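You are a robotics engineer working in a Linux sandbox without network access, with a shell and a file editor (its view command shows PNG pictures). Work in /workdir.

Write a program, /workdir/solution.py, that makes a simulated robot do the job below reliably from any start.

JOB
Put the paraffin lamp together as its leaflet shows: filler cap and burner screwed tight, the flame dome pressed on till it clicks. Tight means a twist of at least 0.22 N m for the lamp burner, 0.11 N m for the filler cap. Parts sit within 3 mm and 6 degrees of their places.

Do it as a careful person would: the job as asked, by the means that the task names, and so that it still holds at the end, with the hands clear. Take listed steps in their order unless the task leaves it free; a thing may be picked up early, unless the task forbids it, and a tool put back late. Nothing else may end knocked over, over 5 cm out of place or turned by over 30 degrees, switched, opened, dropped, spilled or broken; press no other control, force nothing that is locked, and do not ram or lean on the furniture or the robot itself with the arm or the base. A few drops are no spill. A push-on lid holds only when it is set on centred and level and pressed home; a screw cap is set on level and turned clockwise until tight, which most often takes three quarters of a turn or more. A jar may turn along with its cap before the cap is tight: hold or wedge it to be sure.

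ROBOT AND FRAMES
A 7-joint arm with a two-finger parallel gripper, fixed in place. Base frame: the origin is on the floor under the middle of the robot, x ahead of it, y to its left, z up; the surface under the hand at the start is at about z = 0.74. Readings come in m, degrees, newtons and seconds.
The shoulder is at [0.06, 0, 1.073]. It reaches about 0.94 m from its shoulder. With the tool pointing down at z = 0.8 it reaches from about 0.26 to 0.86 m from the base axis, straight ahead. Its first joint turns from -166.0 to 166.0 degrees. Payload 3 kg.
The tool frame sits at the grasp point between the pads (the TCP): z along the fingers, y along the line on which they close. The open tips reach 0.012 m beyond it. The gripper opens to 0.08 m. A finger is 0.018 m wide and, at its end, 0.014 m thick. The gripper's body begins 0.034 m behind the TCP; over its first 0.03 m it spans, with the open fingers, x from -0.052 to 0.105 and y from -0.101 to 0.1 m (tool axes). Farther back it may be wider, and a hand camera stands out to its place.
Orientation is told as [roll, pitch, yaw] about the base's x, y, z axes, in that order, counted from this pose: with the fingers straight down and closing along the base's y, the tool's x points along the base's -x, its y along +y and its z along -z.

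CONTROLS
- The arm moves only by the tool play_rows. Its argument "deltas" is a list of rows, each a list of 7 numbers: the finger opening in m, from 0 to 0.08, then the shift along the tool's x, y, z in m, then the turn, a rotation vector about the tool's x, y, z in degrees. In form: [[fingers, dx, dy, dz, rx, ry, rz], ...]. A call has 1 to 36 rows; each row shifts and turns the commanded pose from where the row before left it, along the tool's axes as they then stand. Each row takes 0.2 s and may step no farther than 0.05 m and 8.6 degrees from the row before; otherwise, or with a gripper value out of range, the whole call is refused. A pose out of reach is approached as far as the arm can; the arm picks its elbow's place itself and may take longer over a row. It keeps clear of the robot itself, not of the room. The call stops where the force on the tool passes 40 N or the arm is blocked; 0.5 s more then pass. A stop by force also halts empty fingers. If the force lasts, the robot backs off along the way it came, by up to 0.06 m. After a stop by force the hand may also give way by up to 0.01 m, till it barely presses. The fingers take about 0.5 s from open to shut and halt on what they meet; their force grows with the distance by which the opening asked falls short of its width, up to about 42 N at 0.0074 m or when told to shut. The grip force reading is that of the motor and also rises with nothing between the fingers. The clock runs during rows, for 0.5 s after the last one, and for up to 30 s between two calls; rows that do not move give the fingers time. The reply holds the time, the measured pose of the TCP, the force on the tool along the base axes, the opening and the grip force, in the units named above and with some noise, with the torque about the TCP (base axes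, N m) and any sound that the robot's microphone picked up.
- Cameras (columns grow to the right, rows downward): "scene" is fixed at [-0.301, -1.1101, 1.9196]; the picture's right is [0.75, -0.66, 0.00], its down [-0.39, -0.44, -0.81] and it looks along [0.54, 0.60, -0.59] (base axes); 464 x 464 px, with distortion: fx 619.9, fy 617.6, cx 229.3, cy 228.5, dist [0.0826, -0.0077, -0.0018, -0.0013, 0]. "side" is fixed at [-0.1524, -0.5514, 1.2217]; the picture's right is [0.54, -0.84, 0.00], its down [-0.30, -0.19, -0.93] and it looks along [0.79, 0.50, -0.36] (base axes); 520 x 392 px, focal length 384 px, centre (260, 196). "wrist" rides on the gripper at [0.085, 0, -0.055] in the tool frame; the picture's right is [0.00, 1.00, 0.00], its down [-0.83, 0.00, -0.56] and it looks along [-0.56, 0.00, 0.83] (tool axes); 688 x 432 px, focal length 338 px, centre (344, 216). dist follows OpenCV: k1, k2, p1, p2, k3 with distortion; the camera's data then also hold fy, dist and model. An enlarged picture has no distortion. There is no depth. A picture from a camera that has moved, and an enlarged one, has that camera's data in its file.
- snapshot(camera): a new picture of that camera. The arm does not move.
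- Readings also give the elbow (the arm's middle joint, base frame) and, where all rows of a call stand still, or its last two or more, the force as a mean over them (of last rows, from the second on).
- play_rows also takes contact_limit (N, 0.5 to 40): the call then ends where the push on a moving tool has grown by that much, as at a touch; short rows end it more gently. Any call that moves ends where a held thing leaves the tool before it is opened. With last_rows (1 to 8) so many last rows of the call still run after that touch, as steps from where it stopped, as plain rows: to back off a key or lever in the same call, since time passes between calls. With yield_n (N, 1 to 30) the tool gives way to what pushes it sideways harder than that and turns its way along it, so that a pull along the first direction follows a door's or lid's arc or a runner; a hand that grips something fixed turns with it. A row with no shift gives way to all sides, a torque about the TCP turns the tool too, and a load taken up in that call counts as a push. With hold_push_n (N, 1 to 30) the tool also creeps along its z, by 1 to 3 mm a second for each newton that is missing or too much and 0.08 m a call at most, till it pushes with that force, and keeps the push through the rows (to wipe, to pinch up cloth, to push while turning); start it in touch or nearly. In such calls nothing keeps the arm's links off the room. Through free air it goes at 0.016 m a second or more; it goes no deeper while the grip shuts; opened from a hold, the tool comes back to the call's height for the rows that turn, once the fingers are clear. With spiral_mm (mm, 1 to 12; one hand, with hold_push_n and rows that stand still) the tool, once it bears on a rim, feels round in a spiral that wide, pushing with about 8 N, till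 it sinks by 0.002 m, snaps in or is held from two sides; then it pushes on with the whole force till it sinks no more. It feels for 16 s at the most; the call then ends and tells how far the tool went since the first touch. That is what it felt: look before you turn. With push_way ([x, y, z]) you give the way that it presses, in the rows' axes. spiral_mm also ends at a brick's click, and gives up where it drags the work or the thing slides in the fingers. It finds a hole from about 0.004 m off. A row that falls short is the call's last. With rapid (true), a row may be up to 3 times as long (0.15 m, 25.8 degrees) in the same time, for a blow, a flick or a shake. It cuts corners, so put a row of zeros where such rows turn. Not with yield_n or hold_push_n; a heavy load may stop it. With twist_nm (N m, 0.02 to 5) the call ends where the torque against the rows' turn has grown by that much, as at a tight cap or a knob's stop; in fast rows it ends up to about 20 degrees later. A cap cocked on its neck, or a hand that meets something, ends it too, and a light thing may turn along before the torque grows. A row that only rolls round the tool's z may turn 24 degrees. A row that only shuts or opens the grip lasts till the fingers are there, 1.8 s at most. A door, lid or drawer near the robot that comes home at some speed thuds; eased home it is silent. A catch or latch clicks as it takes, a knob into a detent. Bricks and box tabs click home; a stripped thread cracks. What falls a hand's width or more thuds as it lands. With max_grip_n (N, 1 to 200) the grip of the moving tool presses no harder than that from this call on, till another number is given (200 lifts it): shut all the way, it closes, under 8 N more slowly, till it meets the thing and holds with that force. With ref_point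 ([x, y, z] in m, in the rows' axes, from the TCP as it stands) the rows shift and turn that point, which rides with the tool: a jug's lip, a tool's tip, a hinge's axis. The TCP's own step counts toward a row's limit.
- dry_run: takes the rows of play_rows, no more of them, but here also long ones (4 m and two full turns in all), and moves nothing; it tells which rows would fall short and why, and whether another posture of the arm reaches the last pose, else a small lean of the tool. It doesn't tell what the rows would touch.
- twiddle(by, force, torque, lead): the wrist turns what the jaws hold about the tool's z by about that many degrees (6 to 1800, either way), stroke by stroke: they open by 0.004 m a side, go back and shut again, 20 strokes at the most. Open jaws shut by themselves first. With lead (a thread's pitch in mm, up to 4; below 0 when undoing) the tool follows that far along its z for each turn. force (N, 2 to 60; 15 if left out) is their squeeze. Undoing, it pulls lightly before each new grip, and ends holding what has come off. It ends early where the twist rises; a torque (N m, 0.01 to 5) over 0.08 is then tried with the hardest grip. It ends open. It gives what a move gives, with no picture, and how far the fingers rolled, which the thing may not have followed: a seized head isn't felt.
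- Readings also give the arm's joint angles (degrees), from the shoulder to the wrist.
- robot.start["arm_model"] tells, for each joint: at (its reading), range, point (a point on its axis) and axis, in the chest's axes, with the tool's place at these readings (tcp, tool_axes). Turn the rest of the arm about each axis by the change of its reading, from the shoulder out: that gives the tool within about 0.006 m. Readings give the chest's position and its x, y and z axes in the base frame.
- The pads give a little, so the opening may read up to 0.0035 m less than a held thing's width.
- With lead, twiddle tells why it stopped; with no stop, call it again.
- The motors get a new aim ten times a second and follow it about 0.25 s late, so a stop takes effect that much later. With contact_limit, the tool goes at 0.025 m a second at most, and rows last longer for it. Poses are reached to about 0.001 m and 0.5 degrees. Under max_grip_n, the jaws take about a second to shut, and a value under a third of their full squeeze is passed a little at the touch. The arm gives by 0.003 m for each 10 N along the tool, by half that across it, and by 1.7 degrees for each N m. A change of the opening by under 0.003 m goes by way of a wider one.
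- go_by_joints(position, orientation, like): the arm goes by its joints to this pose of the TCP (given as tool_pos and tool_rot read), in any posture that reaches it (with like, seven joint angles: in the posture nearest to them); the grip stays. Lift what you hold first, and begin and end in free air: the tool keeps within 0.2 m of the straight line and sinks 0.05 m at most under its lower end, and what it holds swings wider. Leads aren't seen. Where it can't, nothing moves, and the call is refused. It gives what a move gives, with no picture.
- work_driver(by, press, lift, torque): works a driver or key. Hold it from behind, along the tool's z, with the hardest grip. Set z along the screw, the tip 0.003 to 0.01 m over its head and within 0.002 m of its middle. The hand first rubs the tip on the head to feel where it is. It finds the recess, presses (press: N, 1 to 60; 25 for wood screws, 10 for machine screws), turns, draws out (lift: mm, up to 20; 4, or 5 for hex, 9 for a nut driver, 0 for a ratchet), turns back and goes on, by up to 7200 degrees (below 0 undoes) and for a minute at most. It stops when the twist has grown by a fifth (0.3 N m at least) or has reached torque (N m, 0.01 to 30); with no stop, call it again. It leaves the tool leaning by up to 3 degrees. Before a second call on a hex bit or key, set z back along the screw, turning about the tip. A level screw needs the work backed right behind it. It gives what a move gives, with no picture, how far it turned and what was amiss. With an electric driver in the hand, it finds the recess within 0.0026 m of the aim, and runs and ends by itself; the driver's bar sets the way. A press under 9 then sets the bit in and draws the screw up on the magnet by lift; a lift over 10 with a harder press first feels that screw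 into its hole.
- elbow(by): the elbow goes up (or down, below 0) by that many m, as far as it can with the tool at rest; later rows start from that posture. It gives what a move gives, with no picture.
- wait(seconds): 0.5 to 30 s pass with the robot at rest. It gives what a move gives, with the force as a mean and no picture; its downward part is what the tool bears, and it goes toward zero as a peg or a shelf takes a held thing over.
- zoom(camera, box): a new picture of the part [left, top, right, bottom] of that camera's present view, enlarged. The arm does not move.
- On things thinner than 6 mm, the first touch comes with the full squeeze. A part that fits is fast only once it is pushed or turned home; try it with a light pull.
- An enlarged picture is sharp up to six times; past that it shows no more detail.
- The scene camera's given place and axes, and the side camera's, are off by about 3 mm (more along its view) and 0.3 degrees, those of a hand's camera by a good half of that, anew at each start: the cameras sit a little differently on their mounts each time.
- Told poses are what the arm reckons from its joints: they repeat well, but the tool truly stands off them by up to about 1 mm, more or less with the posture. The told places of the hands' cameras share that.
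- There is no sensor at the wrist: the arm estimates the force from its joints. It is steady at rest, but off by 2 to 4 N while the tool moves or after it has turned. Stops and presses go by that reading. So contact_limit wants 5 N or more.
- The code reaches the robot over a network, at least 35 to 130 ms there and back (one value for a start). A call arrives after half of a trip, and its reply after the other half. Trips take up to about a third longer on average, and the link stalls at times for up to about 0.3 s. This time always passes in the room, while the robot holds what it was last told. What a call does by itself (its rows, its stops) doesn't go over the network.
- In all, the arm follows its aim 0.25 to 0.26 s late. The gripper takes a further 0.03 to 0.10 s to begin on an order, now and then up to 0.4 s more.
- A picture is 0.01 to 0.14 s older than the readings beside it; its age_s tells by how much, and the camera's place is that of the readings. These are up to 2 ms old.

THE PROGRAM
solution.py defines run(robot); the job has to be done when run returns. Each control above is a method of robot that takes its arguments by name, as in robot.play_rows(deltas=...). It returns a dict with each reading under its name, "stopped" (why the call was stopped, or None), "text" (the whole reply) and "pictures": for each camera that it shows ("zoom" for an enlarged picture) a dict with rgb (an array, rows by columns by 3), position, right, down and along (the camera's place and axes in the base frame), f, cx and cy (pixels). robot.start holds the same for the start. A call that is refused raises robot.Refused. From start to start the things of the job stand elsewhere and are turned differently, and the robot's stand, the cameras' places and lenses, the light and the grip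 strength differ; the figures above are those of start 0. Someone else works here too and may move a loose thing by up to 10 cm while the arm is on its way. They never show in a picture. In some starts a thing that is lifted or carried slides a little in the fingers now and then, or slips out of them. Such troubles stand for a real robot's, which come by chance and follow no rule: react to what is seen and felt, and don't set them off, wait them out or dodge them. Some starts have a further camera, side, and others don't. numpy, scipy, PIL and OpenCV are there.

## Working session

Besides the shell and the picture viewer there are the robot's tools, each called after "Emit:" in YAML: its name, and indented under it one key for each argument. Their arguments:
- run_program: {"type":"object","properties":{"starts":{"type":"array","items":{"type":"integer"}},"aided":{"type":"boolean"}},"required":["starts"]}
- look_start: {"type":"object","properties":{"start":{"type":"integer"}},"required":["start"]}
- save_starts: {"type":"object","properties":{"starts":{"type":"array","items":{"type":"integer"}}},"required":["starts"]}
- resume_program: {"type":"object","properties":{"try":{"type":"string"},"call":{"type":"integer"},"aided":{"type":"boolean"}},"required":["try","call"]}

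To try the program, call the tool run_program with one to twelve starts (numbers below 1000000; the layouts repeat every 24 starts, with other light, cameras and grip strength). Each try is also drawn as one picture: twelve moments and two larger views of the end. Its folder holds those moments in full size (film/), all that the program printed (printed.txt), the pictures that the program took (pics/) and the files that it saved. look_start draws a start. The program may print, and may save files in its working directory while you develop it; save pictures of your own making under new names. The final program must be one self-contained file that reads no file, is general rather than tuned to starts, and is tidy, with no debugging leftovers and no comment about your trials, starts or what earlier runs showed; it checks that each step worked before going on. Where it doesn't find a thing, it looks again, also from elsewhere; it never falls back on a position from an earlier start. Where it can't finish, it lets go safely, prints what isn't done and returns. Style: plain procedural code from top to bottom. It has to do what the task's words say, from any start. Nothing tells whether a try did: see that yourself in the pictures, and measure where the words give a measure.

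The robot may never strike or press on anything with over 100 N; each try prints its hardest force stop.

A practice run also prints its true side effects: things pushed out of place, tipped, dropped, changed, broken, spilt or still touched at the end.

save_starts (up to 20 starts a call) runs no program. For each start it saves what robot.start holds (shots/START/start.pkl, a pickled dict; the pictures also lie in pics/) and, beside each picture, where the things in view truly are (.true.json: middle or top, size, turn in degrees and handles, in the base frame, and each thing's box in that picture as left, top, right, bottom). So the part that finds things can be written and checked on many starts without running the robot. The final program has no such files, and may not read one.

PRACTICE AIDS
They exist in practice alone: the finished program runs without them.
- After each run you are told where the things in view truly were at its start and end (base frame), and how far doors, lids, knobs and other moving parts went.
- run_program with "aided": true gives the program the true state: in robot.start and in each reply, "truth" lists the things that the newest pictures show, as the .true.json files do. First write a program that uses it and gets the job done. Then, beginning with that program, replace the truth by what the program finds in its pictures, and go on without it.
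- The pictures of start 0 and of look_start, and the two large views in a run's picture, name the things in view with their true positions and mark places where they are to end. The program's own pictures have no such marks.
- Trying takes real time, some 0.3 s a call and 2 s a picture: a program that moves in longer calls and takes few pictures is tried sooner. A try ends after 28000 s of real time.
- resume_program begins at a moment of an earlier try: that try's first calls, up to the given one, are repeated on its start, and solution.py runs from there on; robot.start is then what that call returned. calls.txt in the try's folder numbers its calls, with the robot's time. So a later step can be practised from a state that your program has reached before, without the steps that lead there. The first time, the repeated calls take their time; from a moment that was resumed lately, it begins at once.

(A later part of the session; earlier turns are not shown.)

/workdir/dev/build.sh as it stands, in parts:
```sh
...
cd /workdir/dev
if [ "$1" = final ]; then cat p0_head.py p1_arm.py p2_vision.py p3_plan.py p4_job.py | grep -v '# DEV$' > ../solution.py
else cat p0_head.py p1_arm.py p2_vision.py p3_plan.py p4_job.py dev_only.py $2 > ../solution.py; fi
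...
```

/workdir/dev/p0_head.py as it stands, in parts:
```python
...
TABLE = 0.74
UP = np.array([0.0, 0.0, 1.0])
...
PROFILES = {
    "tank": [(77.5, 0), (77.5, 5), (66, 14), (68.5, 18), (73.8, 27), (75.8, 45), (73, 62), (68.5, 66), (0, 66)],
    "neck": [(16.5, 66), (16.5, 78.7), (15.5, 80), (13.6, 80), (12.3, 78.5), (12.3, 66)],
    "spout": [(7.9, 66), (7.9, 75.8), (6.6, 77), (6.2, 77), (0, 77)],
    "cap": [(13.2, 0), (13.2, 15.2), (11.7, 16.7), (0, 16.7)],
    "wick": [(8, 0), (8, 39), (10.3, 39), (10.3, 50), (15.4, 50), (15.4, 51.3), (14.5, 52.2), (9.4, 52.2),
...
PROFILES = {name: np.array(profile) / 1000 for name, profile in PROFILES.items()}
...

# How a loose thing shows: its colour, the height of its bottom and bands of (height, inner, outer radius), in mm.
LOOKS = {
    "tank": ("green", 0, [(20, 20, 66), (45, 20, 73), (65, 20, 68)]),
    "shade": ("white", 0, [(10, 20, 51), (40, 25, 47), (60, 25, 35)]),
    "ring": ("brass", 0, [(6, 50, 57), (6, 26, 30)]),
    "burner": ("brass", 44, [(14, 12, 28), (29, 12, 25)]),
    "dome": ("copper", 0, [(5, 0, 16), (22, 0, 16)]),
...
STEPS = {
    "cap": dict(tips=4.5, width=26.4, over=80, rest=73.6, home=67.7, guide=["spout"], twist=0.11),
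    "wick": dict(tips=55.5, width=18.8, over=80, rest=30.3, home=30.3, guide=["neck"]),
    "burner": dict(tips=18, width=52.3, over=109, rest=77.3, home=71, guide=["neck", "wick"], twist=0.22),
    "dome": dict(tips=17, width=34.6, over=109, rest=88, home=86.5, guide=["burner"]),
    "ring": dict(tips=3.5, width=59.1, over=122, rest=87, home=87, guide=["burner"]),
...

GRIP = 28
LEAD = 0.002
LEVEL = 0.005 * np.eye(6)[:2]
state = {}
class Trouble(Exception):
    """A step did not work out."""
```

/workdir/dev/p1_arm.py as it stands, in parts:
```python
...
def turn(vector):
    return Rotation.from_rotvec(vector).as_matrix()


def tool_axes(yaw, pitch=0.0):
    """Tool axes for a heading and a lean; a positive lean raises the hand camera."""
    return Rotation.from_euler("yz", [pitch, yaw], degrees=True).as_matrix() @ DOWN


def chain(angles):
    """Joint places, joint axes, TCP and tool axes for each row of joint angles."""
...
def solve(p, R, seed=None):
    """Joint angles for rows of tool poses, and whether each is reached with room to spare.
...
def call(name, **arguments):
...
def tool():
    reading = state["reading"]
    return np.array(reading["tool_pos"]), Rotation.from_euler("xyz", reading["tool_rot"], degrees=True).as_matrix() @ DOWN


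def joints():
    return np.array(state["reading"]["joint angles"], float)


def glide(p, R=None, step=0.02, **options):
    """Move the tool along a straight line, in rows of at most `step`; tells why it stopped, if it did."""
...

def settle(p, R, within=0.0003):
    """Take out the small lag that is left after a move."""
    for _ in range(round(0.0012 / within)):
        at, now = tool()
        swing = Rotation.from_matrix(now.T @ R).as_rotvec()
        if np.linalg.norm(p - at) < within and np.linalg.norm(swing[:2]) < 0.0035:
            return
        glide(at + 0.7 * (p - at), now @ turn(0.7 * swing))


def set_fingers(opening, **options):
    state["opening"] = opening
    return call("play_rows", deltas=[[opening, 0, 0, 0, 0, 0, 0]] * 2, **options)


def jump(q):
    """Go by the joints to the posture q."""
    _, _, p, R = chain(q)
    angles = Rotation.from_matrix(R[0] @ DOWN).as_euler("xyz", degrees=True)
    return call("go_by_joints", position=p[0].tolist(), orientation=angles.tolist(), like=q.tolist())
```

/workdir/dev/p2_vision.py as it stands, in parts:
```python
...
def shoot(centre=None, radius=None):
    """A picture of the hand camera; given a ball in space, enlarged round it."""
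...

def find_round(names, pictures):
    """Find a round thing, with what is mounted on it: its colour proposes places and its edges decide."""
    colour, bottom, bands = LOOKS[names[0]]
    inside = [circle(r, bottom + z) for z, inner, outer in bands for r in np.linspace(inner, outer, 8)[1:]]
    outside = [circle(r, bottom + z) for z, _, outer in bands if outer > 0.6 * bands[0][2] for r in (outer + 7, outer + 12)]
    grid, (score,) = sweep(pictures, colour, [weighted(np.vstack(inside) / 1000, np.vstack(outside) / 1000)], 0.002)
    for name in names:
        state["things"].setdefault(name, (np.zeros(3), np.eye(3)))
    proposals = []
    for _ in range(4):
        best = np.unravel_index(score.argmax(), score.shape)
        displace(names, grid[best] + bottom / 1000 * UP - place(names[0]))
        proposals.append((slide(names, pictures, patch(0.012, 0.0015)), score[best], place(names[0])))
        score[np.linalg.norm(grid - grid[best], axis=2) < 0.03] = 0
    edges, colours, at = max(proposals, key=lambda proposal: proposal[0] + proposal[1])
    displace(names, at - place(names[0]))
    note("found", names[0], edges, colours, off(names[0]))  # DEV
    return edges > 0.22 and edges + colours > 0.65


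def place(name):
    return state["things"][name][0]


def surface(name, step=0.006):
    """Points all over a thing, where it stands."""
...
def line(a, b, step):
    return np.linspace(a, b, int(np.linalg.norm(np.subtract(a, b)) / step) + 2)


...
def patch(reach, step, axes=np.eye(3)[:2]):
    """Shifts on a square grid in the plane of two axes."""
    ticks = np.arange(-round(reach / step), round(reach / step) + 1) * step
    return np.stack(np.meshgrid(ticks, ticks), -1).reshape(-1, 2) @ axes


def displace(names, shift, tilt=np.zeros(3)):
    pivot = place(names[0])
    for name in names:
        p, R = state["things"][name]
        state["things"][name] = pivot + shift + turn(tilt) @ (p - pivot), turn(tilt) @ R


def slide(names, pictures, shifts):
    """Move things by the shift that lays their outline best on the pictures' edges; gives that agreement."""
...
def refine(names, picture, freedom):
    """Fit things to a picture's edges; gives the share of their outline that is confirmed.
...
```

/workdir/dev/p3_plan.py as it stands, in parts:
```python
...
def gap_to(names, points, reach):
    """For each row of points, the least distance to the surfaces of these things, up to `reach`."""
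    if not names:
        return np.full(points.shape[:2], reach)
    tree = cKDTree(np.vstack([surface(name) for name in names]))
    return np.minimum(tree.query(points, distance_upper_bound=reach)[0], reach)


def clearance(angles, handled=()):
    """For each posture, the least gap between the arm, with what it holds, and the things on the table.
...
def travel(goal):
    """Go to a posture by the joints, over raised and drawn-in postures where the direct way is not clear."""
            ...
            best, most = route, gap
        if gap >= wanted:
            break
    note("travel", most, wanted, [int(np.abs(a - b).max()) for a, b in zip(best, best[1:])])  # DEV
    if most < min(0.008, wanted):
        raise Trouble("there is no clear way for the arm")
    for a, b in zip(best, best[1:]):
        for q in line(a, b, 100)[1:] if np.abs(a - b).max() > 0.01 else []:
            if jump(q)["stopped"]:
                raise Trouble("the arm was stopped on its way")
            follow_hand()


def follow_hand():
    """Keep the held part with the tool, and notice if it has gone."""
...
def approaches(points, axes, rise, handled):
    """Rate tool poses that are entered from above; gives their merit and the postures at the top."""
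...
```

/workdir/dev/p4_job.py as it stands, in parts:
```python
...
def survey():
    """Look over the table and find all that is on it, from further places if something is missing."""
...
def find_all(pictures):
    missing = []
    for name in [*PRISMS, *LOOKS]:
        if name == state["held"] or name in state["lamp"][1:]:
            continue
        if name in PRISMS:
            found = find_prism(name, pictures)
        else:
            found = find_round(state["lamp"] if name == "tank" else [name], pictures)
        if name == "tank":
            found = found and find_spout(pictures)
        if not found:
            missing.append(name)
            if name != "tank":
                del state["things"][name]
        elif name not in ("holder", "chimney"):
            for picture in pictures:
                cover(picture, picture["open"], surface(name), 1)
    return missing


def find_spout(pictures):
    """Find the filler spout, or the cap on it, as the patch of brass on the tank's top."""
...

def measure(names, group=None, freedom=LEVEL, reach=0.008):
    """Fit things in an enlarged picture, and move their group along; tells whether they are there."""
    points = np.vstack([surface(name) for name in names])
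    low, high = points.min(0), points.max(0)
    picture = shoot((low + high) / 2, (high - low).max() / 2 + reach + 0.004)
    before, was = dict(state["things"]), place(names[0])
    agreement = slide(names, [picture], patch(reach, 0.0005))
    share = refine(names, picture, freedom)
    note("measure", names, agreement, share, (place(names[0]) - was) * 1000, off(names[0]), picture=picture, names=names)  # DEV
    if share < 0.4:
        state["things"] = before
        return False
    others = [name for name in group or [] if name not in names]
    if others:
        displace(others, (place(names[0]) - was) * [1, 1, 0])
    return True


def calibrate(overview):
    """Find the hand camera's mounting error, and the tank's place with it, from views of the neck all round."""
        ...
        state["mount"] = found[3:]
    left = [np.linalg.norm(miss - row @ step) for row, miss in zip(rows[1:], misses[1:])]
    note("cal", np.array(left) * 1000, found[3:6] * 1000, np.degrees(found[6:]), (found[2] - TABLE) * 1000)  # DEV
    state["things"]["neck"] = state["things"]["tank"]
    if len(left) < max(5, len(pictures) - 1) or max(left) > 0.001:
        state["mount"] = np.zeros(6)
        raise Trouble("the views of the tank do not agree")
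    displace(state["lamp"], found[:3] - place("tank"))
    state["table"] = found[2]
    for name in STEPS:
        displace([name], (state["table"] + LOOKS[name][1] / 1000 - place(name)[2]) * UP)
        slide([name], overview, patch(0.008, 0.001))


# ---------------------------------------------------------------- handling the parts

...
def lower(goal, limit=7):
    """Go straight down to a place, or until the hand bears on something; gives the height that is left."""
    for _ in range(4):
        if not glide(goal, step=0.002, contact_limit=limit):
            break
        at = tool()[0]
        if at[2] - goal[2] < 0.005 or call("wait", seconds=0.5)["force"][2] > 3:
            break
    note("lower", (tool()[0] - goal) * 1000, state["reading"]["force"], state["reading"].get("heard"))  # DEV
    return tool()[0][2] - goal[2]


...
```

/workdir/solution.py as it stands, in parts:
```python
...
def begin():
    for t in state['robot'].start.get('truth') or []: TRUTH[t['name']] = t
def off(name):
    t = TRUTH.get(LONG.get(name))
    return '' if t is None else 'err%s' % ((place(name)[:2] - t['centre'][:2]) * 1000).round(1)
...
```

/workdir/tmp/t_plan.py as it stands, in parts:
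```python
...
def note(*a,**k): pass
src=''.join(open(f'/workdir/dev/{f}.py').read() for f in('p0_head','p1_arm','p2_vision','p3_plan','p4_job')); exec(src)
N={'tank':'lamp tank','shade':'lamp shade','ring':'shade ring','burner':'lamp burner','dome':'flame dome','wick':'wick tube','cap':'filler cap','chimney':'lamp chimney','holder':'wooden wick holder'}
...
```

```bash
cd /workdir && python3 - <<'E'
s=open('dev/p4_job.py').read()
a=s.index('# ---------------------------------------------------------------- handling the parts')
head=s[:a].rstrip('\n')+'\n'
head=head.replace('''def measure(names, group=None, freedom=LEVEL, reach=0.008):
    """Fit things in an enlarged picture, and move their group along; tells whether they are there."""''','''def measure(names, group=(), freedom=LEVEL, reach=0.008):
    """Fit things in an enlarged picture, and move their group along; tells whether they are there."""''').replace("for name in group or [] if","for name in group if")
head=head.replace('''        else:
            found = find_round(state["lamp"] if name == "tank" else [name], pictures)
        if name == "tank":
            found = found and find_spout(pictures)
''','''        elif name == "tank":
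            found = find_round(state["lamp"], pictures) and find_spout(pictures)
        else:
            found = name == "burner" and find_round([name], pictures, IN_HOLDER) or find_round([name], pictures)
''').replace('''        displace([name], (state["table"] + LOOKS[name][1] / 1000 - place(name)[2]) * UP)
''','''        displace([name], (found[2] - TABLE) * UP)
''')
open('dev/p4_job.py','w').write(head)
s=open('dev/p2_vision.py').read()
s=s.replace('def find_round(names, pictures):','def find_round(names, pictures, bottom=0):').replace('colour, bottom, bands = LOOKS','colour, bands = LOOKS')
s=s.replace('''    for name in names:
        state["things"].setdefault(name, (np.zeros(3), np.eye(3)))
    proposals''','''    for name in names:
        state["things"][name] = state["things"].get(name, [np.zeros(3)])[0], np.eye(3)
    proposals''')
open('dev/p2_vision.py','w').write(s)
s=open('dev/p0_head.py').read()
import re
s=re.sub(r'\("(green|white|brass|copper|glass)", (0|44), ',r'("\1", ',s)
s=s.replace('its colour, the height of its bottom and bands of','its colour and bands of').replace('GRIP = 28\n','IN_HOLDER = 44\nGRIP = 28\n')
open('dev/p0_head.py','w').write(s)
E
sed -i 's/p4_job.py/p4_job.py p5_parts.py/g' dev/build.sh; sed -i "s/'p4_job')/'p4_job','p5_parts')/" tmp/t_plan.py
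cat > dev/p5_parts.py <<'E'


# ---------------------------------------------------------------- carrying the parts

def seat(name, level):
    """Where the part's bottom lies on the lamp."""
    return place("spout" if name == "cap" else "neck") + STEPS[name][level] / 1000 * UP


def grip_points(name, bottom, axes):
    """Where the TCP stands when the fingers, with these axes, hold the part."""
    if name == state["held"]:
        return bottom - axes @ state["grip"][0]
    height = STEPS[name]["tips"] / 1000 - 0.012 * axes[..., 2:, 2] + 0.009 * np.abs(axes[..., 2:, 0])
    return bottom + height * UP - (0.003 * axes[..., 2] * [1, 1, 0] if name == "shade" else 0)


def plan_grip(name, bottom, lean, rise, handled):
    """The best heading for holding a part at a place: its merit, the tool's axes and the posture above."""
    axes = np.array([tool_axes(yaw, lean) for yaw in range(0, 360, 10)])
    merit, postures = approaches(grip_points(name, bottom, axes), axes, rise, handled)
    best = merit.argmax()
    return merit[best], axes[best], postures[best]


def lift_over(name):
    return (STEPS[name]["over"] - STEPS[name]["rest"]) / 1000 + (0.015 if name in ("chimney", "shade") else 0.05)


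def open_round(name):
    set_fingers(STEPS[name]["width"] / 1000 + (0.009 if name == "ring" else 0.016))


def rise_by(height):
    glide(tool()[0] + height * UP, step=0.01)
    follow_hand()


def lower(goal):
    """Go straight down to a place, or until the hand bears on something; gives the height that is left."""
    for _ in range(4):
        stopped = glide(goal, step=0.002, contact_limit=7)
        follow_hand()
        if not stopped or tool()[0][2] - goal[2] < 0.005 or call("wait", seconds=0.5)["force"][2] > 3:
            break
    note("lower", (tool()[0] - goal) * 1000, state["reading"]["force"])  # DEV
    return tool()[0][2] - goal[2]


def descend(p, R, height=0.015):
    """Bring the open fingers down round a part."""
    glide(p + height * UP, R)
    settle(p + height * UP, R)
    if lower(p) > 0.002:
        raise Trouble("the fingers met something on their way down")
    settle(p, R)


def pick(name, for_lamp=True):
    """Take a part, with a lean of the hand that also suits its place on the lamp."""
    step = STEPS[name]
    open_round(name)
    handled = [name, *(state["lamp"] if name in state["lamp"] else ["holder"] if name == "burner" else [])]
    rise = PROFILES[name][:, 1].max() - step["tips"] / 1000 + 0.045
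    options = []
    for lean in (62, 70) if name == "shade" else (0, 15, 25, 35, 45, 55, -15):
        here, R, posture = plan_grip(name, place(name), lean, rise, handled)
        there = plan_grip(name, seat(name, "rest"), lean, lift_over(name), state["lamp"] + [name])[0] if for_lamp else 2
        options.append((min(here, there) - abs(lean) / 120, R, posture, here))
        if min(here, there) > 1.25:
            break
    merit, R, posture, _ = max(options, key=lambda option: option[0])
    note("pick", name, [round(o[0], 2) for o in options], posture)  # DEV
    if merit < 0.7 and for_lamp:
        cramped = place(name) if max(option[3] for option in options) < 1.25 else seat(name, "rest")
        if make_room(cramped, name):
            return pick(name)
    if np.isinf(merit):
        raise Trouble(f"the hand can't get at the {name}")
    travel(posture)
    for _ in range(2):
        planned = grip_points(name, place(name), R)
        settle(planned + rise * UP, R)
        if not measure([name]):
            raise Trouble(f"the {name} is not where it was seen")
        p = grip_points(name, place(name), R)
        if np.linalg.norm(p - planned) < 0.004:
            break
    descend(p, R, rise - 0.04)
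    width = set_fingers(0.0)["width"]
    note("grip", name, width, state["reading"]["finger_force"], (tool()[0] - p) * 1000)  # DEV
    if abs(width - step["width"] / 1000) > 0.004:
        raise Trouble(f"the fingers missed the {name}")
    p, R = tool()
    state.update(held=name, grip=((place(name) - p) @ R * [1, 0, 1], R.T), first_fit=None)
    check_grip()
    if name in state["lamp"]:
        state["lamp"].remove(name)
        rise_by(lift_over(name))
    else:
        rise_by(0.05)


def check_grip():
    """Measure how the held part lies in the fingers, also after it has slid or swung there.

    The first fit, with the part still standing, tells how much too high or low such a fit puts it."""
    follow_hand()
    name, (p, R) = state["held"], tool()
    start, points = state["things"][name], surface(name)
    picture = shoot(points.mean(0), np.ptp(points, axis=0).max() / 2 + 0.012)
    fits = []
    for swing in (0, *np.outer(np.arange(4, 33, 4), [1, -1]).ravel()):
        about = turn(np.radians(swing) * R[:, 1])
        state["things"][name] = p + about @ (start[0] - p), about @ start[1]
        slide([name], [picture], patch(0.012, 0.0006, R.T[::2]))
        freedom = [[*size * axis, 0, 0, 0] for size, axis in zip((0.002, 0.0005, 0.002), R.T)]
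        freedom += [[*np.cross(size * axis, place(name) - p), *size * axis] for size, axis in zip((0.005, 0.04), R.T)]
        fits.append((refine([name], picture, np.array(freedom)), state["things"][name]))
        state["first_fit"] = state["first_fit"] or (fits[0][0], start[0][2] - place(name)[2])
        if fits[0][0] > 0.85 * state["first_fit"][0]:
            break
    share, (at, axes) = max(fits, key=lambda fit: fit[0])
    state["things"][name] = at, axes  # DEV
    note("inhand", name, share, len(fits), (at - start[0]) @ R * 1000, np.degrees(axes[:, 2] @ R - start[1][:, 2] @ R), picture=picture, names=[name])  # DEV
    if share > 0.4:
        state["grip"] = (at + state["first_fit"][1] * UP - p) @ R, R.T @ axes
    follow_hand()


def carry(bottom, rise, handled):
    """Bring the held part upright over a place; gives the tool's axes."""
    name = state["held"]
    for _ in range(3):
        offset, axes = state["grip"]
        merit, R, posture = plan_grip(name, bottom, np.degrees(np.arctan2(axes[0, 2], -axes[2, 2])), rise, handled)
        if np.isinf(merit):
            raise Trouble(f"the hand can't bring the {name} to its place")
        travel(posture)
        settle(bottom + rise * UP - R @ offset, R)
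        check_grip()
        if np.linalg.norm(state["grip"][1][:, 2] - axes[:, 2]) < 0.02 and np.linalg.norm(state["grip"][0] - offset) < 0.004:
            break
    return R


def let_go(bottom):
    """Release the held part where it stands and draw the fingers off it."""
    name, state["held"] = state["held"], None
    state["things"][name] = bottom, np.eye(3)
    open_round(name)
    rise_by(0.075 if name == "shade" else 0.05)


def put_down():
    """Stand the held part on a free spot of the table, among the other things."""
    name = state["held"]
    others = [other for other in state["things"] if other != name]
    known = np.array([place(other)[:2] for other in others])
    spots = np.array([(x, y, state["table"]) for x in line(known[:, 0].min(), known[:, 0].max(), 0.02)
                      for y in line(known[:, 1].min(), known[:, 1].max(), 0.02) if 0.42 < np.hypot(x, y) < 0.75])
    room = gap_to(others, spots[:, None] + np.outer([0.02, 0.1], UP), 0.16).min(1)
    spot = spots[np.argmax(room - 0.03 * np.linalg.norm(spots - place(name), axis=1))]
    note("put down", name, spot, room.max())  # DEV
    R = carry(spot, 0.04, ())
    p = grip_points(name, spot, R)
    glide(p + 0.012 * UP, R)
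    if lower(p - 0.006 * UP) > 0.01:
        raise Trouble(f"the {name} does not go down to the table")
    let_go(spot)


def make_room(spot, wanted):
    """Set aside the loose part that stands nearest to the hand's way to a spot; tells whether there was one."""
    loose = [name for name in STEPS if name not in (wanted, *state["lamp"], *state["aside"])]
    gaps = [gap_to([name], (spot + 0.08 * UP)[None, None], 0.12).min() for name in loose]
    if min(gaps, default=1) >= 0.12:
        return False
    state["aside"].append(loose[np.argmin(gaps)])
    pick(state["aside"][-1], for_lamp=False)
    put_down()
    return True


def set_on(name):
    """Carry the held part to the lamp, lower it onto its place, let go and see that it sits there."""
    step = STEPS[name]
    R = carry(seat(name, "rest"), lift_over(name), state["lamp"])
    if not measure(step["guide"], state["lamp"]):
        raise Trouble("the lamp is not where it was seen")
    p = grip_points(name, seat(name, "rest"), R)
    entry = p + ((step["over"] - step["rest"]) / 1000 + 0.003) * UP
    glide(entry, R)
    settle(entry, R)
    if entry[2] - p[2] > 0.02:
        lower(p + 0.018 * UP)
        settle(tool()[0] * UP + p * [1, 1, 0], R)
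    left = lower(p - 0.005 * UP) - 0.005
    if left > 0.002:
        call("play_rows", deltas=[[0] * 7] * 5, hold_push_n=8, spiral_mm=3, push_way=(-UP @ R).tolist())
        note("spiral", state["reading"]["stopped"], (tool()[0] - p) * 1000)  # DEV
        rise_by(0.002)
        left = lower(tool()[0] * [1, 1, 0] + (p[2] - 0.005) * UP) - 0.005
    note("set", name, left * 1000, off(name))  # DEV
    if left > 0.002:
        rise_by(entry[2] + 0.01 - tool()[0][2])
        raise Trouble(f"the {name} does not go down to its place")
    state["lamp"].append(name)
    let_go(seat(name, "rest"))
    if not measure([name]):
        state["lamp"].remove(name)
        raise Trouble(f"the {name} is not on the lamp")
    miss = np.linalg.norm(place(name) - seat(name, "rest"))
    note("placed", name, (place(name) - seat(name, "rest")) * 1000)  # DEV
    if miss > 0.003:
        pick(name)
        raise Trouble(f"the {name} sat {1000 * miss:.1f} mm off its place")


# ---------------------------------------------------------------- making the parts fast

def roll(degrees, pace):
    """Turn the hand about its axis, clockwise."""
    count = int(max(1, np.ceil(abs(degrees) / pace)))
    call("play_rows", deltas=[[state["opening"], 0, 0, 0, 0, 0, degrees / count]] * count)


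def rolled(posture, degrees):
    """A posture with the hand rolled on, and the tool's axes there."""
    posture = posture + degrees * np.eye(7)[6]
    return posture, chain(posture)[3][0]


def plan_strokes(name):
    """The posture above a part at the start of the widest free roll round it, and that roll."""
    open_round(name)
    merit, R, posture = plan_grip(name, place(name), 0, 0.04, state["lamp"])
    rolls = np.arange(-195, 66, 5)
    postures = np.tile(solve(grip_points(name, seat(name, "home"), R), R, posture)[0], (len(rolls), 1))
    postures[:, 6] = rolls
    free = np.isfinite(merit) & (clearance(postures, state["lamp"]) > 0.012)
    widest = max(np.split(rolls, np.flatnonzero(~free)), key=len)[1:]
    span = min(np.ptp(widest), 240) if len(widest) else 0
    note("strokes", name, merit, span)  # DEV
    if span < 240 and make_room(place(name), name):
        return plan_strokes(name)
    if span < 60:
        raise Trouble(f"the hand has no room to turn the {name}")
    return rolled(posture, widest.mean() - span / 2 - posture[6])[0], span


def follow_thread(name, degrees):
    """Keep track of a part's height on its thread."""
    height = np.clip(place(name)[2] - LEAD * degrees / 360, seat(name, "home")[2], seat(name, "rest")[2])
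    displace([name], (height - place(name)[2]) * UP)


def stroke(name, degrees):
    """Turn a part with the full grip, while pressing the tank to the table; the pads slip where it is tight."""
    set_fingers(0.0)
    call("play_rows", deltas=[[0, 0, 0, 0.002, 0, 0, 0]])
    roll(degrees, 4)
    note("firm", state["reading"]["wrist_torque"], state["reading"]["force"], state["reading"]["finger_force"])  # DEV
    call("play_rows", deltas=[[0, 0, 0, -0.002, 0, 0, 0]])
    open_round(name)
    follow_thread(name, degrees)


def reach_round(name, posture, R):
    """Set the open fingers round a part on the lamp, after a look at where it stands."""
    travel(posture)
    if not measure([name], state["lamp"]):
        raise Trouble(f"the {name} is not where it was seen")
    descend(grip_points(name, place(name), R), R)


def unscrew(name, degrees):
    posture, span = plan_strokes(name)
    count = int(np.ceil(degrees / span))
    posture, R = rolled(posture, degrees / count)
    for _ in range(count):
        reach_round(name, posture, R)
        stroke(name, -degrees / count)
        rise_by(0.04)


def screw(name):
    """Turn a part down its whole thread, until the twist has risen well past what counts as tight."""
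    posture, span = plan_strokes(name)
    posture, R = rolled(posture, 0)
    reach_round(name, posture, R)
    tight, jams, turned = False, 0, 0
    while not tight and jams < 2 and turned < 2000:
        reply = call("twiddle", by=float(span), force=15, torque=1.4 * STEPS[name]["twist"], lead=1000 * LEAD)
        turned += reply["fingers rolled"]
        follow_thread(name, reply["fingers rolled"])
        note("twiddle", turned, (tool()[0] - grip_points(name, place(name), R)) * 1000, reply["force"], reply["strokes"], reply["stopped"])  # DEV
        tight = "twist" in str(reply["stopped"]) and place(name)[2] - seat(name, "home")[2] < 0.001
        jams = jams + 1 if reply["stopped"] else 0
        roll(posture[6] - joints()[6], 24)
        settle(grip_points(name, place(name), R), R)
    if tight:
        stroke(name, 36)
    rise_by(0.05)
    if not tight:
        unscrew(name, min(turned, 1080) + 180)
        pick(name)
        raise Trouble(f"the {name} did not run down its thread")
    follow_thread(name, 180)
    if not measure([name], state["lamp"]):
        raise Trouble(f"the {name} does not show at the foot of its thread")


def wick_offset():
    """How far the wick tube stands off the burner's axis, from one picture of both."""
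    picture = shoot(place("burner") + 0.025 * UP, 0.034)
    for name in ("burner", "wick"):
        slide([name], [picture], patch(0.003, 0.00025))
    shares = [refine([name], picture, LEVEL) for name in ("burner", "wick")]
    offset = (place("wick") - place("burner")) * [1, 1, 0]
    note("offset", offset * 1000, np.array(shares), picture=picture, names=["burner", "wick"])  # DEV
    if min(shares) < 0.4:
        raise Trouble("the wick tube does not show in the burner")
    return offset


def nudge_wick(offset):
    """Push the loose wick tube back by its offset with one pad; the fingers step more finely than the arm."""
    way = offset / np.linalg.norm(offset)
    posture, span = plan_strokes("burner")
    along = way @ rolled(posture, 0)[1]
    posture, R = rolled(posture, min(span, np.degrees(np.arctan2(-along[0], along[1])) % 180))
    travel(posture)
    set_fingers(0.032)
    measure(["wick"], reach=0.003)
    descend(place("wick") - 0.002 * way + 0.086 * UP, R, 0.008)
    measure(["wick"], reach=0.002)
    goal = place("wick") - offset
    opening = 2 * ((place("wick") - tool()[0]) @ way + 0.0102)
    for _ in range(12):
        left = (place("wick") - goal) @ way
        note("nudge", opening * 1000, left * 1000, (place("wick") - goal) * 1000)  # DEV
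        if left < 0.00015 or opening < 0.019:
            break
        opening -= 2 * left
        set_fingers(opening)
        set_fingers(0.032)
        measure(["wick"], reach=0.002)
    rise_by(0.03)


def centre_wick(within):
    """The tight burner clamps the wick tube, and the dome only holds if the tube stands in the middle."""
    for _ in range(5):
        offset = wick_offset()
        if np.linalg.norm(offset) < within:
            return
        unscrew("burner", 100)
        nudge_wick(offset)
        screw("burner")
    raise Trouble("the wick tube does not stay in the middle of the burner")


def dome_holds():
    """The dome snaps as it goes home, and pops if it comes loose again."""
    return state["sounds"].rfind("snap") > state["sounds"].rfind("pop")


def press_dome():
    """Press the dome home with the shut fingertips; if it will not stay, take it off and see to the wick tube."""
    for force in (14, 22):
        if dome_holds():
            return
        set_fingers(0.004)
        top = place("dome") * [1, 1, 0] + (seat("dome", "home")[2] + PROFILES["dome"][:, 1].max() + 0.012) * UP
        axes = np.array([tool_axes(yaw) for yaw in range(0, 360, 10)])
        merit, postures = approaches(np.tile(top, (len(axes), 1)), axes, 0.02, state["lamp"])
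        if np.isinf(merit.max()):
            raise Trouble("the hand can't get at the dome to press it")
        travel(postures[merit.argmax()])
        settle(top + 0.012 * UP, axes[merit.argmax()])
        lower(top)
        call("play_rows", deltas=[[0.004, 0, 0, 0, 0, 0, 0]] * 12, hold_push_n=force)
        note("pressed", (tool()[0] - top) * 1000, state["reading"]["force"], state["sounds"])  # DEV
        rise_by(0.04)
        call("wait", seconds=2)
    if not dome_holds():
        pick("dome", for_lamp=False)
        put_down()
        travel(plan_strokes("burner")[0])
        centre_wick(0.0003)
        raise Trouble("the dome did not stay on")


# ---------------------------------------------------------------- the job

def fit_part(name):
    if name not in state["lamp"]:
        if state["held"] != name:
            pick(name)
        set_on(name)
    elif "twist" in STEPS[name]:
        unscrew(name, 100)
    if "twist" in STEPS[name]:
        screw(name)
    if name == "burner":
        centre_wick(0.00045)
    if name == "dome":
        press_dome()


def back_off():
    """Let go of what the fingers have closed on without carrying it, and lift the hand."""
    try:
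        follow_hand()
    except Trouble as trouble:
        print(trouble)
    if not state["held"] and state["opening"] == 0:
        set_fingers(min(state["reading"]["width"] + 0.012, 0.08))
    rise_by(0.04)


def with_retries(name):
    """Fit a part; after a trouble, look over the table afresh and go on from how things stand."""
    for attempt in range(6):
        try:
            if attempt:
                back_off()
            if not state["calibrated"]:
                calibrate(survey())
            elif attempt:
                survey()
            if state["held"] not in (None, name):
                put_down()
            fit_part(name)
            return True
        except Trouble as trouble:
            note("TROUBLE", trouble)  # DEV
            print(f"{name}: {trouble}")
    return False


def withdraw(posture):
    """Put down what is still held and take the hand away from the things."""
    try:
        back_off()
        if state["held"]:
            put_down()
        travel(posture)
    except Trouble as trouble:
        print(trouble)
        if state["held"]:
            lower(tool()[0] * [1, 1, 0] + state["table"] * UP)
            let_go(place(state["held"]))


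def run(robot):
    start = robot.start
    model = {key: np.array(value, float) for key, value in start["arm_model"].items()}
    chest = np.array(start["chest position"])
    state.update(robot=robot, reading=start, model=model, chest=chest, shoulder=chest + model["point"][0], opening=0.08,
                 table=TABLE, mount=np.zeros(6), calibrated=False, things={}, lamp=["tank", "neck", "spout"], aside=[],
                 held=None, sounds="", reach=np.zeros(2), bounds=np.full(2, np.inf))
    state["first view"] = start["pictures"]["wrist"], tool()
    begin()  # DEV
    home = joints()
    set_fingers(0.004, max_grip_n=GRIP)
    to_do = list(STEPS)
    while to_do and with_retries(to_do[0]):
        to_do.pop(0)
    withdraw(home)
    if "dome" not in to_do and not dome_holds():
        to_do.insert(0, "dome (it has come loose)")
    if "crack" in state["sounds"]:
        to_do.insert(0, "a thread (it has cracked)")
    print("Not done: " + ", ".join(to_do) if to_do else "The lamp is put together.")
E
python3 - <<'E'
s=open('dev/p4_job.py').read()
s=s.replace('''    state["table"] = found[2]
''','''    state.update(table=found[2], calibrated=True)
''')
open('dev/p4_job.py','w').write(s)
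s=open('dev/p1_arm.py').read()
s=s.replace('''def settle(p, R, within=0.0003):''','def settle(p, R):').replace("range(round(0.0012 / within))","range(4)").replace("< within and","< 0.0003 and")
open('dev/p1_arm.py','w').write(s)
s=open('dev/p3_plan.py').read()
s=s.replace('''            if jump(q)["stopped"]:
                raise Trouble("the arm was stopped on its way")
            follow_hand()
''','''            stopped = jump(q)["stopped"]
            follow_hand()
            if stopped:
                raise Trouble(f"the arm was stopped on its way: {stopped}")
''')
open('dev/p3_plan.py','w').write(s)
s=open('dev/p0_head.py').read()
s=s.replace('rest=88, home=86.5','rest=87.5, home=87').replace('rest=77.3, home=71','rest=77, home=71')
open('dev/p0_head.py','w').write(s)
E
dev/build.sh dev; python3 -m pyflakes solution.py 2>/dev/null | head; grep -n "LOOKS\[" dev/p*.py
```

```text
1274 ../solution.py
dev/p2_vision.py:158:    colour, bands = LOOKS[names[0]]
```

Emit:
run_program:
  starts: [4,6]
  aided: true

```text
start 4: the program ran to its end; ended at 1152 s after 732 calls; force stops 0; side effects: none; picture: runs/027_start4/film.png
truly, at the start (base frame, m): lamp tank middle [0.718, -0.301, 0.78], turned 86.0 degrees; wick tube middle [0.753, -0.51, 0.78], turned -23.0 degrees; shade ring middle [0.49, -0.133, 0.746], turned -84.0 degrees; lamp chimney middle [0.676, -0.167, 0.807], turned -77.0 degrees; lamp shade middle [0.796, 0.061, 0.782], turned 71.0 degrees; filler cap middle [0.657, -0.514, 0.749], turned -15.0 degrees; lamp burner middle [0.476, -0.447, 0.799], turned -113.0 degrees; flame dome middle [0.832, -0.128, 0.757], turned 13.0 degrees; wooden wick holder middle [0.491, -0.41, 0.768], turned -113.0 degrees
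truly, at the end (base frame, m): lamp tank middle [0.718, -0.299, 0.78], turned 84.0 degrees; wick tube middle [0.718, -0.299, 0.809], turned -16.0 degrees; shade ring middle [0.718, -0.298, 0.833], turned -96.0 degrees; lamp chimney middle [0.718, -0.298, 0.894], turned -88.0 degrees; lamp shade middle [0.851, -0.06, 0.783], turned -100.0 degrees; filler cap middle [0.724, -0.245, 0.816], turned -168.0 degrees; lamp burner middle [0.718, -0.299, 0.826], turned -113.0 degrees; flame dome middle [0.718, -0.299, 0.844], turned -12.0 degrees; wooden wick holder middle [0.491, -0.41, 0.768], turned -113.0 degrees
shade: the shade does not go down to its place
shade: not found: tank
shade: the shade has slipped out of the fingers
shade: not found: tank, shade
shade: not found: tank, shade
shade: not found: tank, shade
Not done: shade

start 6: the program ran to its end; ended at 1149 s after 743 calls; force stops 0; side effects: none; picture: runs/027_start6/film.png
truly, at the start (base frame, m): lamp tank middle [0.622, -0.017, 0.78], turned -141.0 degrees; wick tube middle [0.766, -0.348, 0.78], turned 71.0 degrees; shade ring middle [0.579, 0.233, 0.746], turned -174.0 degrees; lamp chimney middle [0.885, 0.025, 0.807], turned -153.0 degrees; lamp shade middle [0.768, 0.207, 0.782], turned -19.0 degrees; filler cap middle [0.587, -0.175, 0.749], turned 106.0 degrees; lamp burner middle [0.683, -0.353, 0.799], turned -89.0 degrees; flame dome middle [0.915, -0.061, 0.757], turned 153.0 degrees
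truly, at the end (base frame, m): lamp tank middle [0.621, -0.018, 0.78], turned -142.0 degrees; wick tube middle [0.622, -0.018, 0.809], turned 90.0 degrees; shade ring middle [0.622, -0.017, 0.833], turned 156.0 degrees; lamp chimney middle [0.622, -0.017, 0.894], turned -156.0 degrees; lamp shade middle [0.77, 0.206, 0.782], turned -19.0 degrees; filler cap middle [0.578, -0.051, 0.816], turned 115.0 degrees; lamp burner middle [0.621, -0.018, 0.826], turned -78.0 degrees; flame dome middle [0.621, -0.018, 0.844], turned 143.0 degrees
shade: the shade has slipped out of the fingers
shade: not found: tank
shade: not found: tank
shade: not found: tank
shade: not found: tank
shade: not found: tank
Not done: shade
```

```bash
cd /workdir; for s in 4 6; do echo == $s; grep -E "cal |strokes|put down|twiddle.*rose|offset|nudge|HEARD|pressed|set |placed|spiral|TROUBLE|shade|found tank" runs/027_start$s/log.txt | grep -v "found shade" | cut -c1-150 | head -75; done
```

```text
== 4
20 t26 found tank 0.716 0.387 err[0.5 2. ]
38 t60 cal [0.082 0.126 0.113 0.193 0.303 0.252 0.26 0.407] [-0.201 0.674 0.493] [0.06 0.006 0.04] -1.04
82 t116 set cap 0.552 err[ 0.7 -0. ]
85 t118 placed cap [0.252 0.372 0]
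86 t120 strokes cap 1.36 45
107 t143 put down chimney [0.576 0.062 0.739] 0.155
125 t167 strokes cap 1.47 240
163 t260 twiddle 1.08e+03 [-0.155 -0.965 0.642] (0 -2.5 1.1) 3 the twist at the wrist rose to the torque asked for
213 t319 set wick -0.513 err[0.4 0.3]
216 t322 placed wick [-0.015 -0.165 0]
262 t373 set burner 0.376 err[0.6 0.1]
265 t376 placed burner [-0.031 0.039 0]
266 t377 strokes burner 1.5 240
303 t467 twiddle 1.08e+03 [-1.07 -0.844 0.515] (-0.3 -1.9 -0.9) 3 the twist at the wrist rose to the torque asked for
316 t482 offset [-0.066 0.387 -0] [0.632 0.785] fit23
351 t523 HEARD snap play_rows
351 t523 set dome -0.807 err[ 0.9 -0.5]
354 t526 placed dome [-0.039 -0.385 0]
390 t567 set ring -0.561 err[0.1 0.2]
393 t570 placed ring [0.126 0.308 0]
430 t615 set chimney -0.0873 err[ 0.8 -0.7]
433 t618 placed chimney [-0.883 -0.225 0]
434 t620 pick shade (0.91) [-17 51.8 13.5 79.6 59.6 65 56.5]
442 t631 measure (shade) 0.746 0.519 [-0.401 0.485 0] err[1.1 1. ] fit39
450 t640 grip shade 0.0506 25.4 [0.061 0.123 -0.138]
451 t640 inhand shade 0.418 1 [-3.1 0.3 4.3] [-0.237 -0.032 -0.443] fit40
459 t649 inhand shade 0.949 1 [-0.9 0.4 -3] [0.322 0.019 0.604] fit41
469 t662 inhand shade 0.382 1 [-12.5 0 -8] [0.182 -0.003 0.35] fit42
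490 t702 spiral stopped in row 5: it sank and bears again, or is held from two sides; the commanded pose is now the measured one [-2.9 1.2 6.6]
499 t713 set shade 6.28 err[-0.   0.1]
500 t716 TROUBLE the shade does not go down to its place
514 t735 found tank 0.241 0.238 err[-22.    6.5]
527 t759 found tank 0.206 0.244 err[-20.  13.]
547 t792 found tank 0.162 0.254 err[-26.  15.]
547 t792 TROUBLE not found: tank
561 t820 found tank 0.232 0.23 err[-22.   7.]
574 t845 found tank 0.185 0.189 err[-20.  11.]
588 t873 HEARD thud go_by_joints
588 t873 TROUBLE the shade has slipped out of the fingers
603 t898 found tank 0.267 0.301 err[-22.   5.]
616 t922 found tank 0.243 0.272 err[-22.   7.]
635 t956 found tank 0.203 0.271 err[-28.  13.]
635 t956 TROUBLE not found: tank, shade
650 t988 found tank 0.245 0.253 err[-22.   8.]
663 t1011 found tank 0.205 0.254 err[-26.  13.]
682 t1045 found tank 0.202 0.264 err[-26.  13.]
682 t1045 TROUBLE not found: tank, shade
697 t1076 found tank 0.509 0.188 err[-4.  1.]
710 t1100 found tank 0.201 0.253 err[-28.  13.]
729 t1136 found tank 0.204 0.262 err[-26.  13.]
729 t1136 TROUBLE not found: tank, shade
== 6
20 t25 found tank 0.753 0.298 err[ 0.5 -1. ]
38 t60 cal [0.37 0.111 0.215 0.149 0.173 0.061 0.294 0.22] [-0.5 -1.9 -1.2] [-0.099 -0.078 -0.08] -0.219
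81 t107 set cap 0.691 err[-0.3 -0.5]
84 t110 placed cap [-0.304 0.822 0]
85 t111 strokes cap 1.5 240
122 t198 twiddle 1.08e+03 [0.478 -0.404 -0.481] (2.1 0.4 0.3) 3 the twist at the wrist rose to the torque asked for
169 t253 set wick -0.0707 err[-1.3 -1.4]
172 t256 placed wick [2 0.3 0]
215 t305 set burner 0.0415 err[ 0.6 -0.4]
218 t308 placed burner [0.447 0.121 0]
219 t309 strokes burner 1.5 240
256 t397 twiddle 1.1e+03 [-0.405 -0.828 0.419] (-3.7 -0.3 1.3) 3 the twist at the wrist rose to the torque asked for
269 t410 offset [0.099 0.054 -0] [0.66 0.805] fit20
287 t436 put down chimney [0.733 -0.14 0.74] 0.0902
343 t501 HEARD snap play_rows
343 t501 set dome -0.779 err[ 0.1 -0.4]
346 t504 placed dome [0.397 -0.059 0]
386 t548 set ring -0.301 err[-0.8 -1.3]
389 t551 placed ring [0.104 -0.568 0]
431 t599 set chimney 0.16 err[-0.3 -1.3]
434 t601 placed chimney [-0.372 -0.324 0]
435 t603 pick shade (0.92) [33.8 39.8 -16.2 99.6 -104 30.2 -42.3]
442 t611 measure (shade) 0.825 0.534 [-1.23 -0.095 0] err[-1.2 -0.6] fit39
453 t623 grip shade 0.05 23.1 [0.522 0.389 -0.361]
454 t623 inhand shade 0.928 1 [0.882 0.198 -0.77] [0.032 0.006 0.061] fit40
455 t625 TROUBLE the shade has slipped out of the fingers
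477 t656 found tank 0.232 0.13 err[-17.5  21.5]
493 t684 found tank 0.221 0.186 err[-27.   0.]
512 t716 found tank 0.226 0.186 err[-28.5  -2. ]
512 t716 TROUBLE not found: tank
534 t756 found tank 0.178 0.173 err[-35.    2.5]
550 t785 found tank 0.22 0.188 err[-27.   -7.5]
569 t820 found tank 0.226 0.185 err[-28.5  -2. ]
569 t820 TROUBLE not found: tank
591 t860 found tank 0.244 0.167 err[-23. -12.]
607 t888 found tank 0.227 0.187 err[-27.  -9.]
626 t924 found tank 0.229 0.186 err[-27.   -9.5]
626 t924 TROUBLE not found: tank
648 t965 found tank 0.22 0.127 err[-17.  22.]
664 t994 found tank 0.22 0.187 err[-27.   -1.5]
683 t1029 found tank 0.227 0.185 err[-27.   -6.5]
683 t1029 TROUBLE not found: tank
704 t1070 found tank 0.226 0.159 err[-23.   6.]
720 t1099 found tank 0.222 0.187 err[-27. -12.]
739 t1132 found tank 0.241 0.186 err[-23.  -9.]
739 t1132 TROUBLE not found: tank
```

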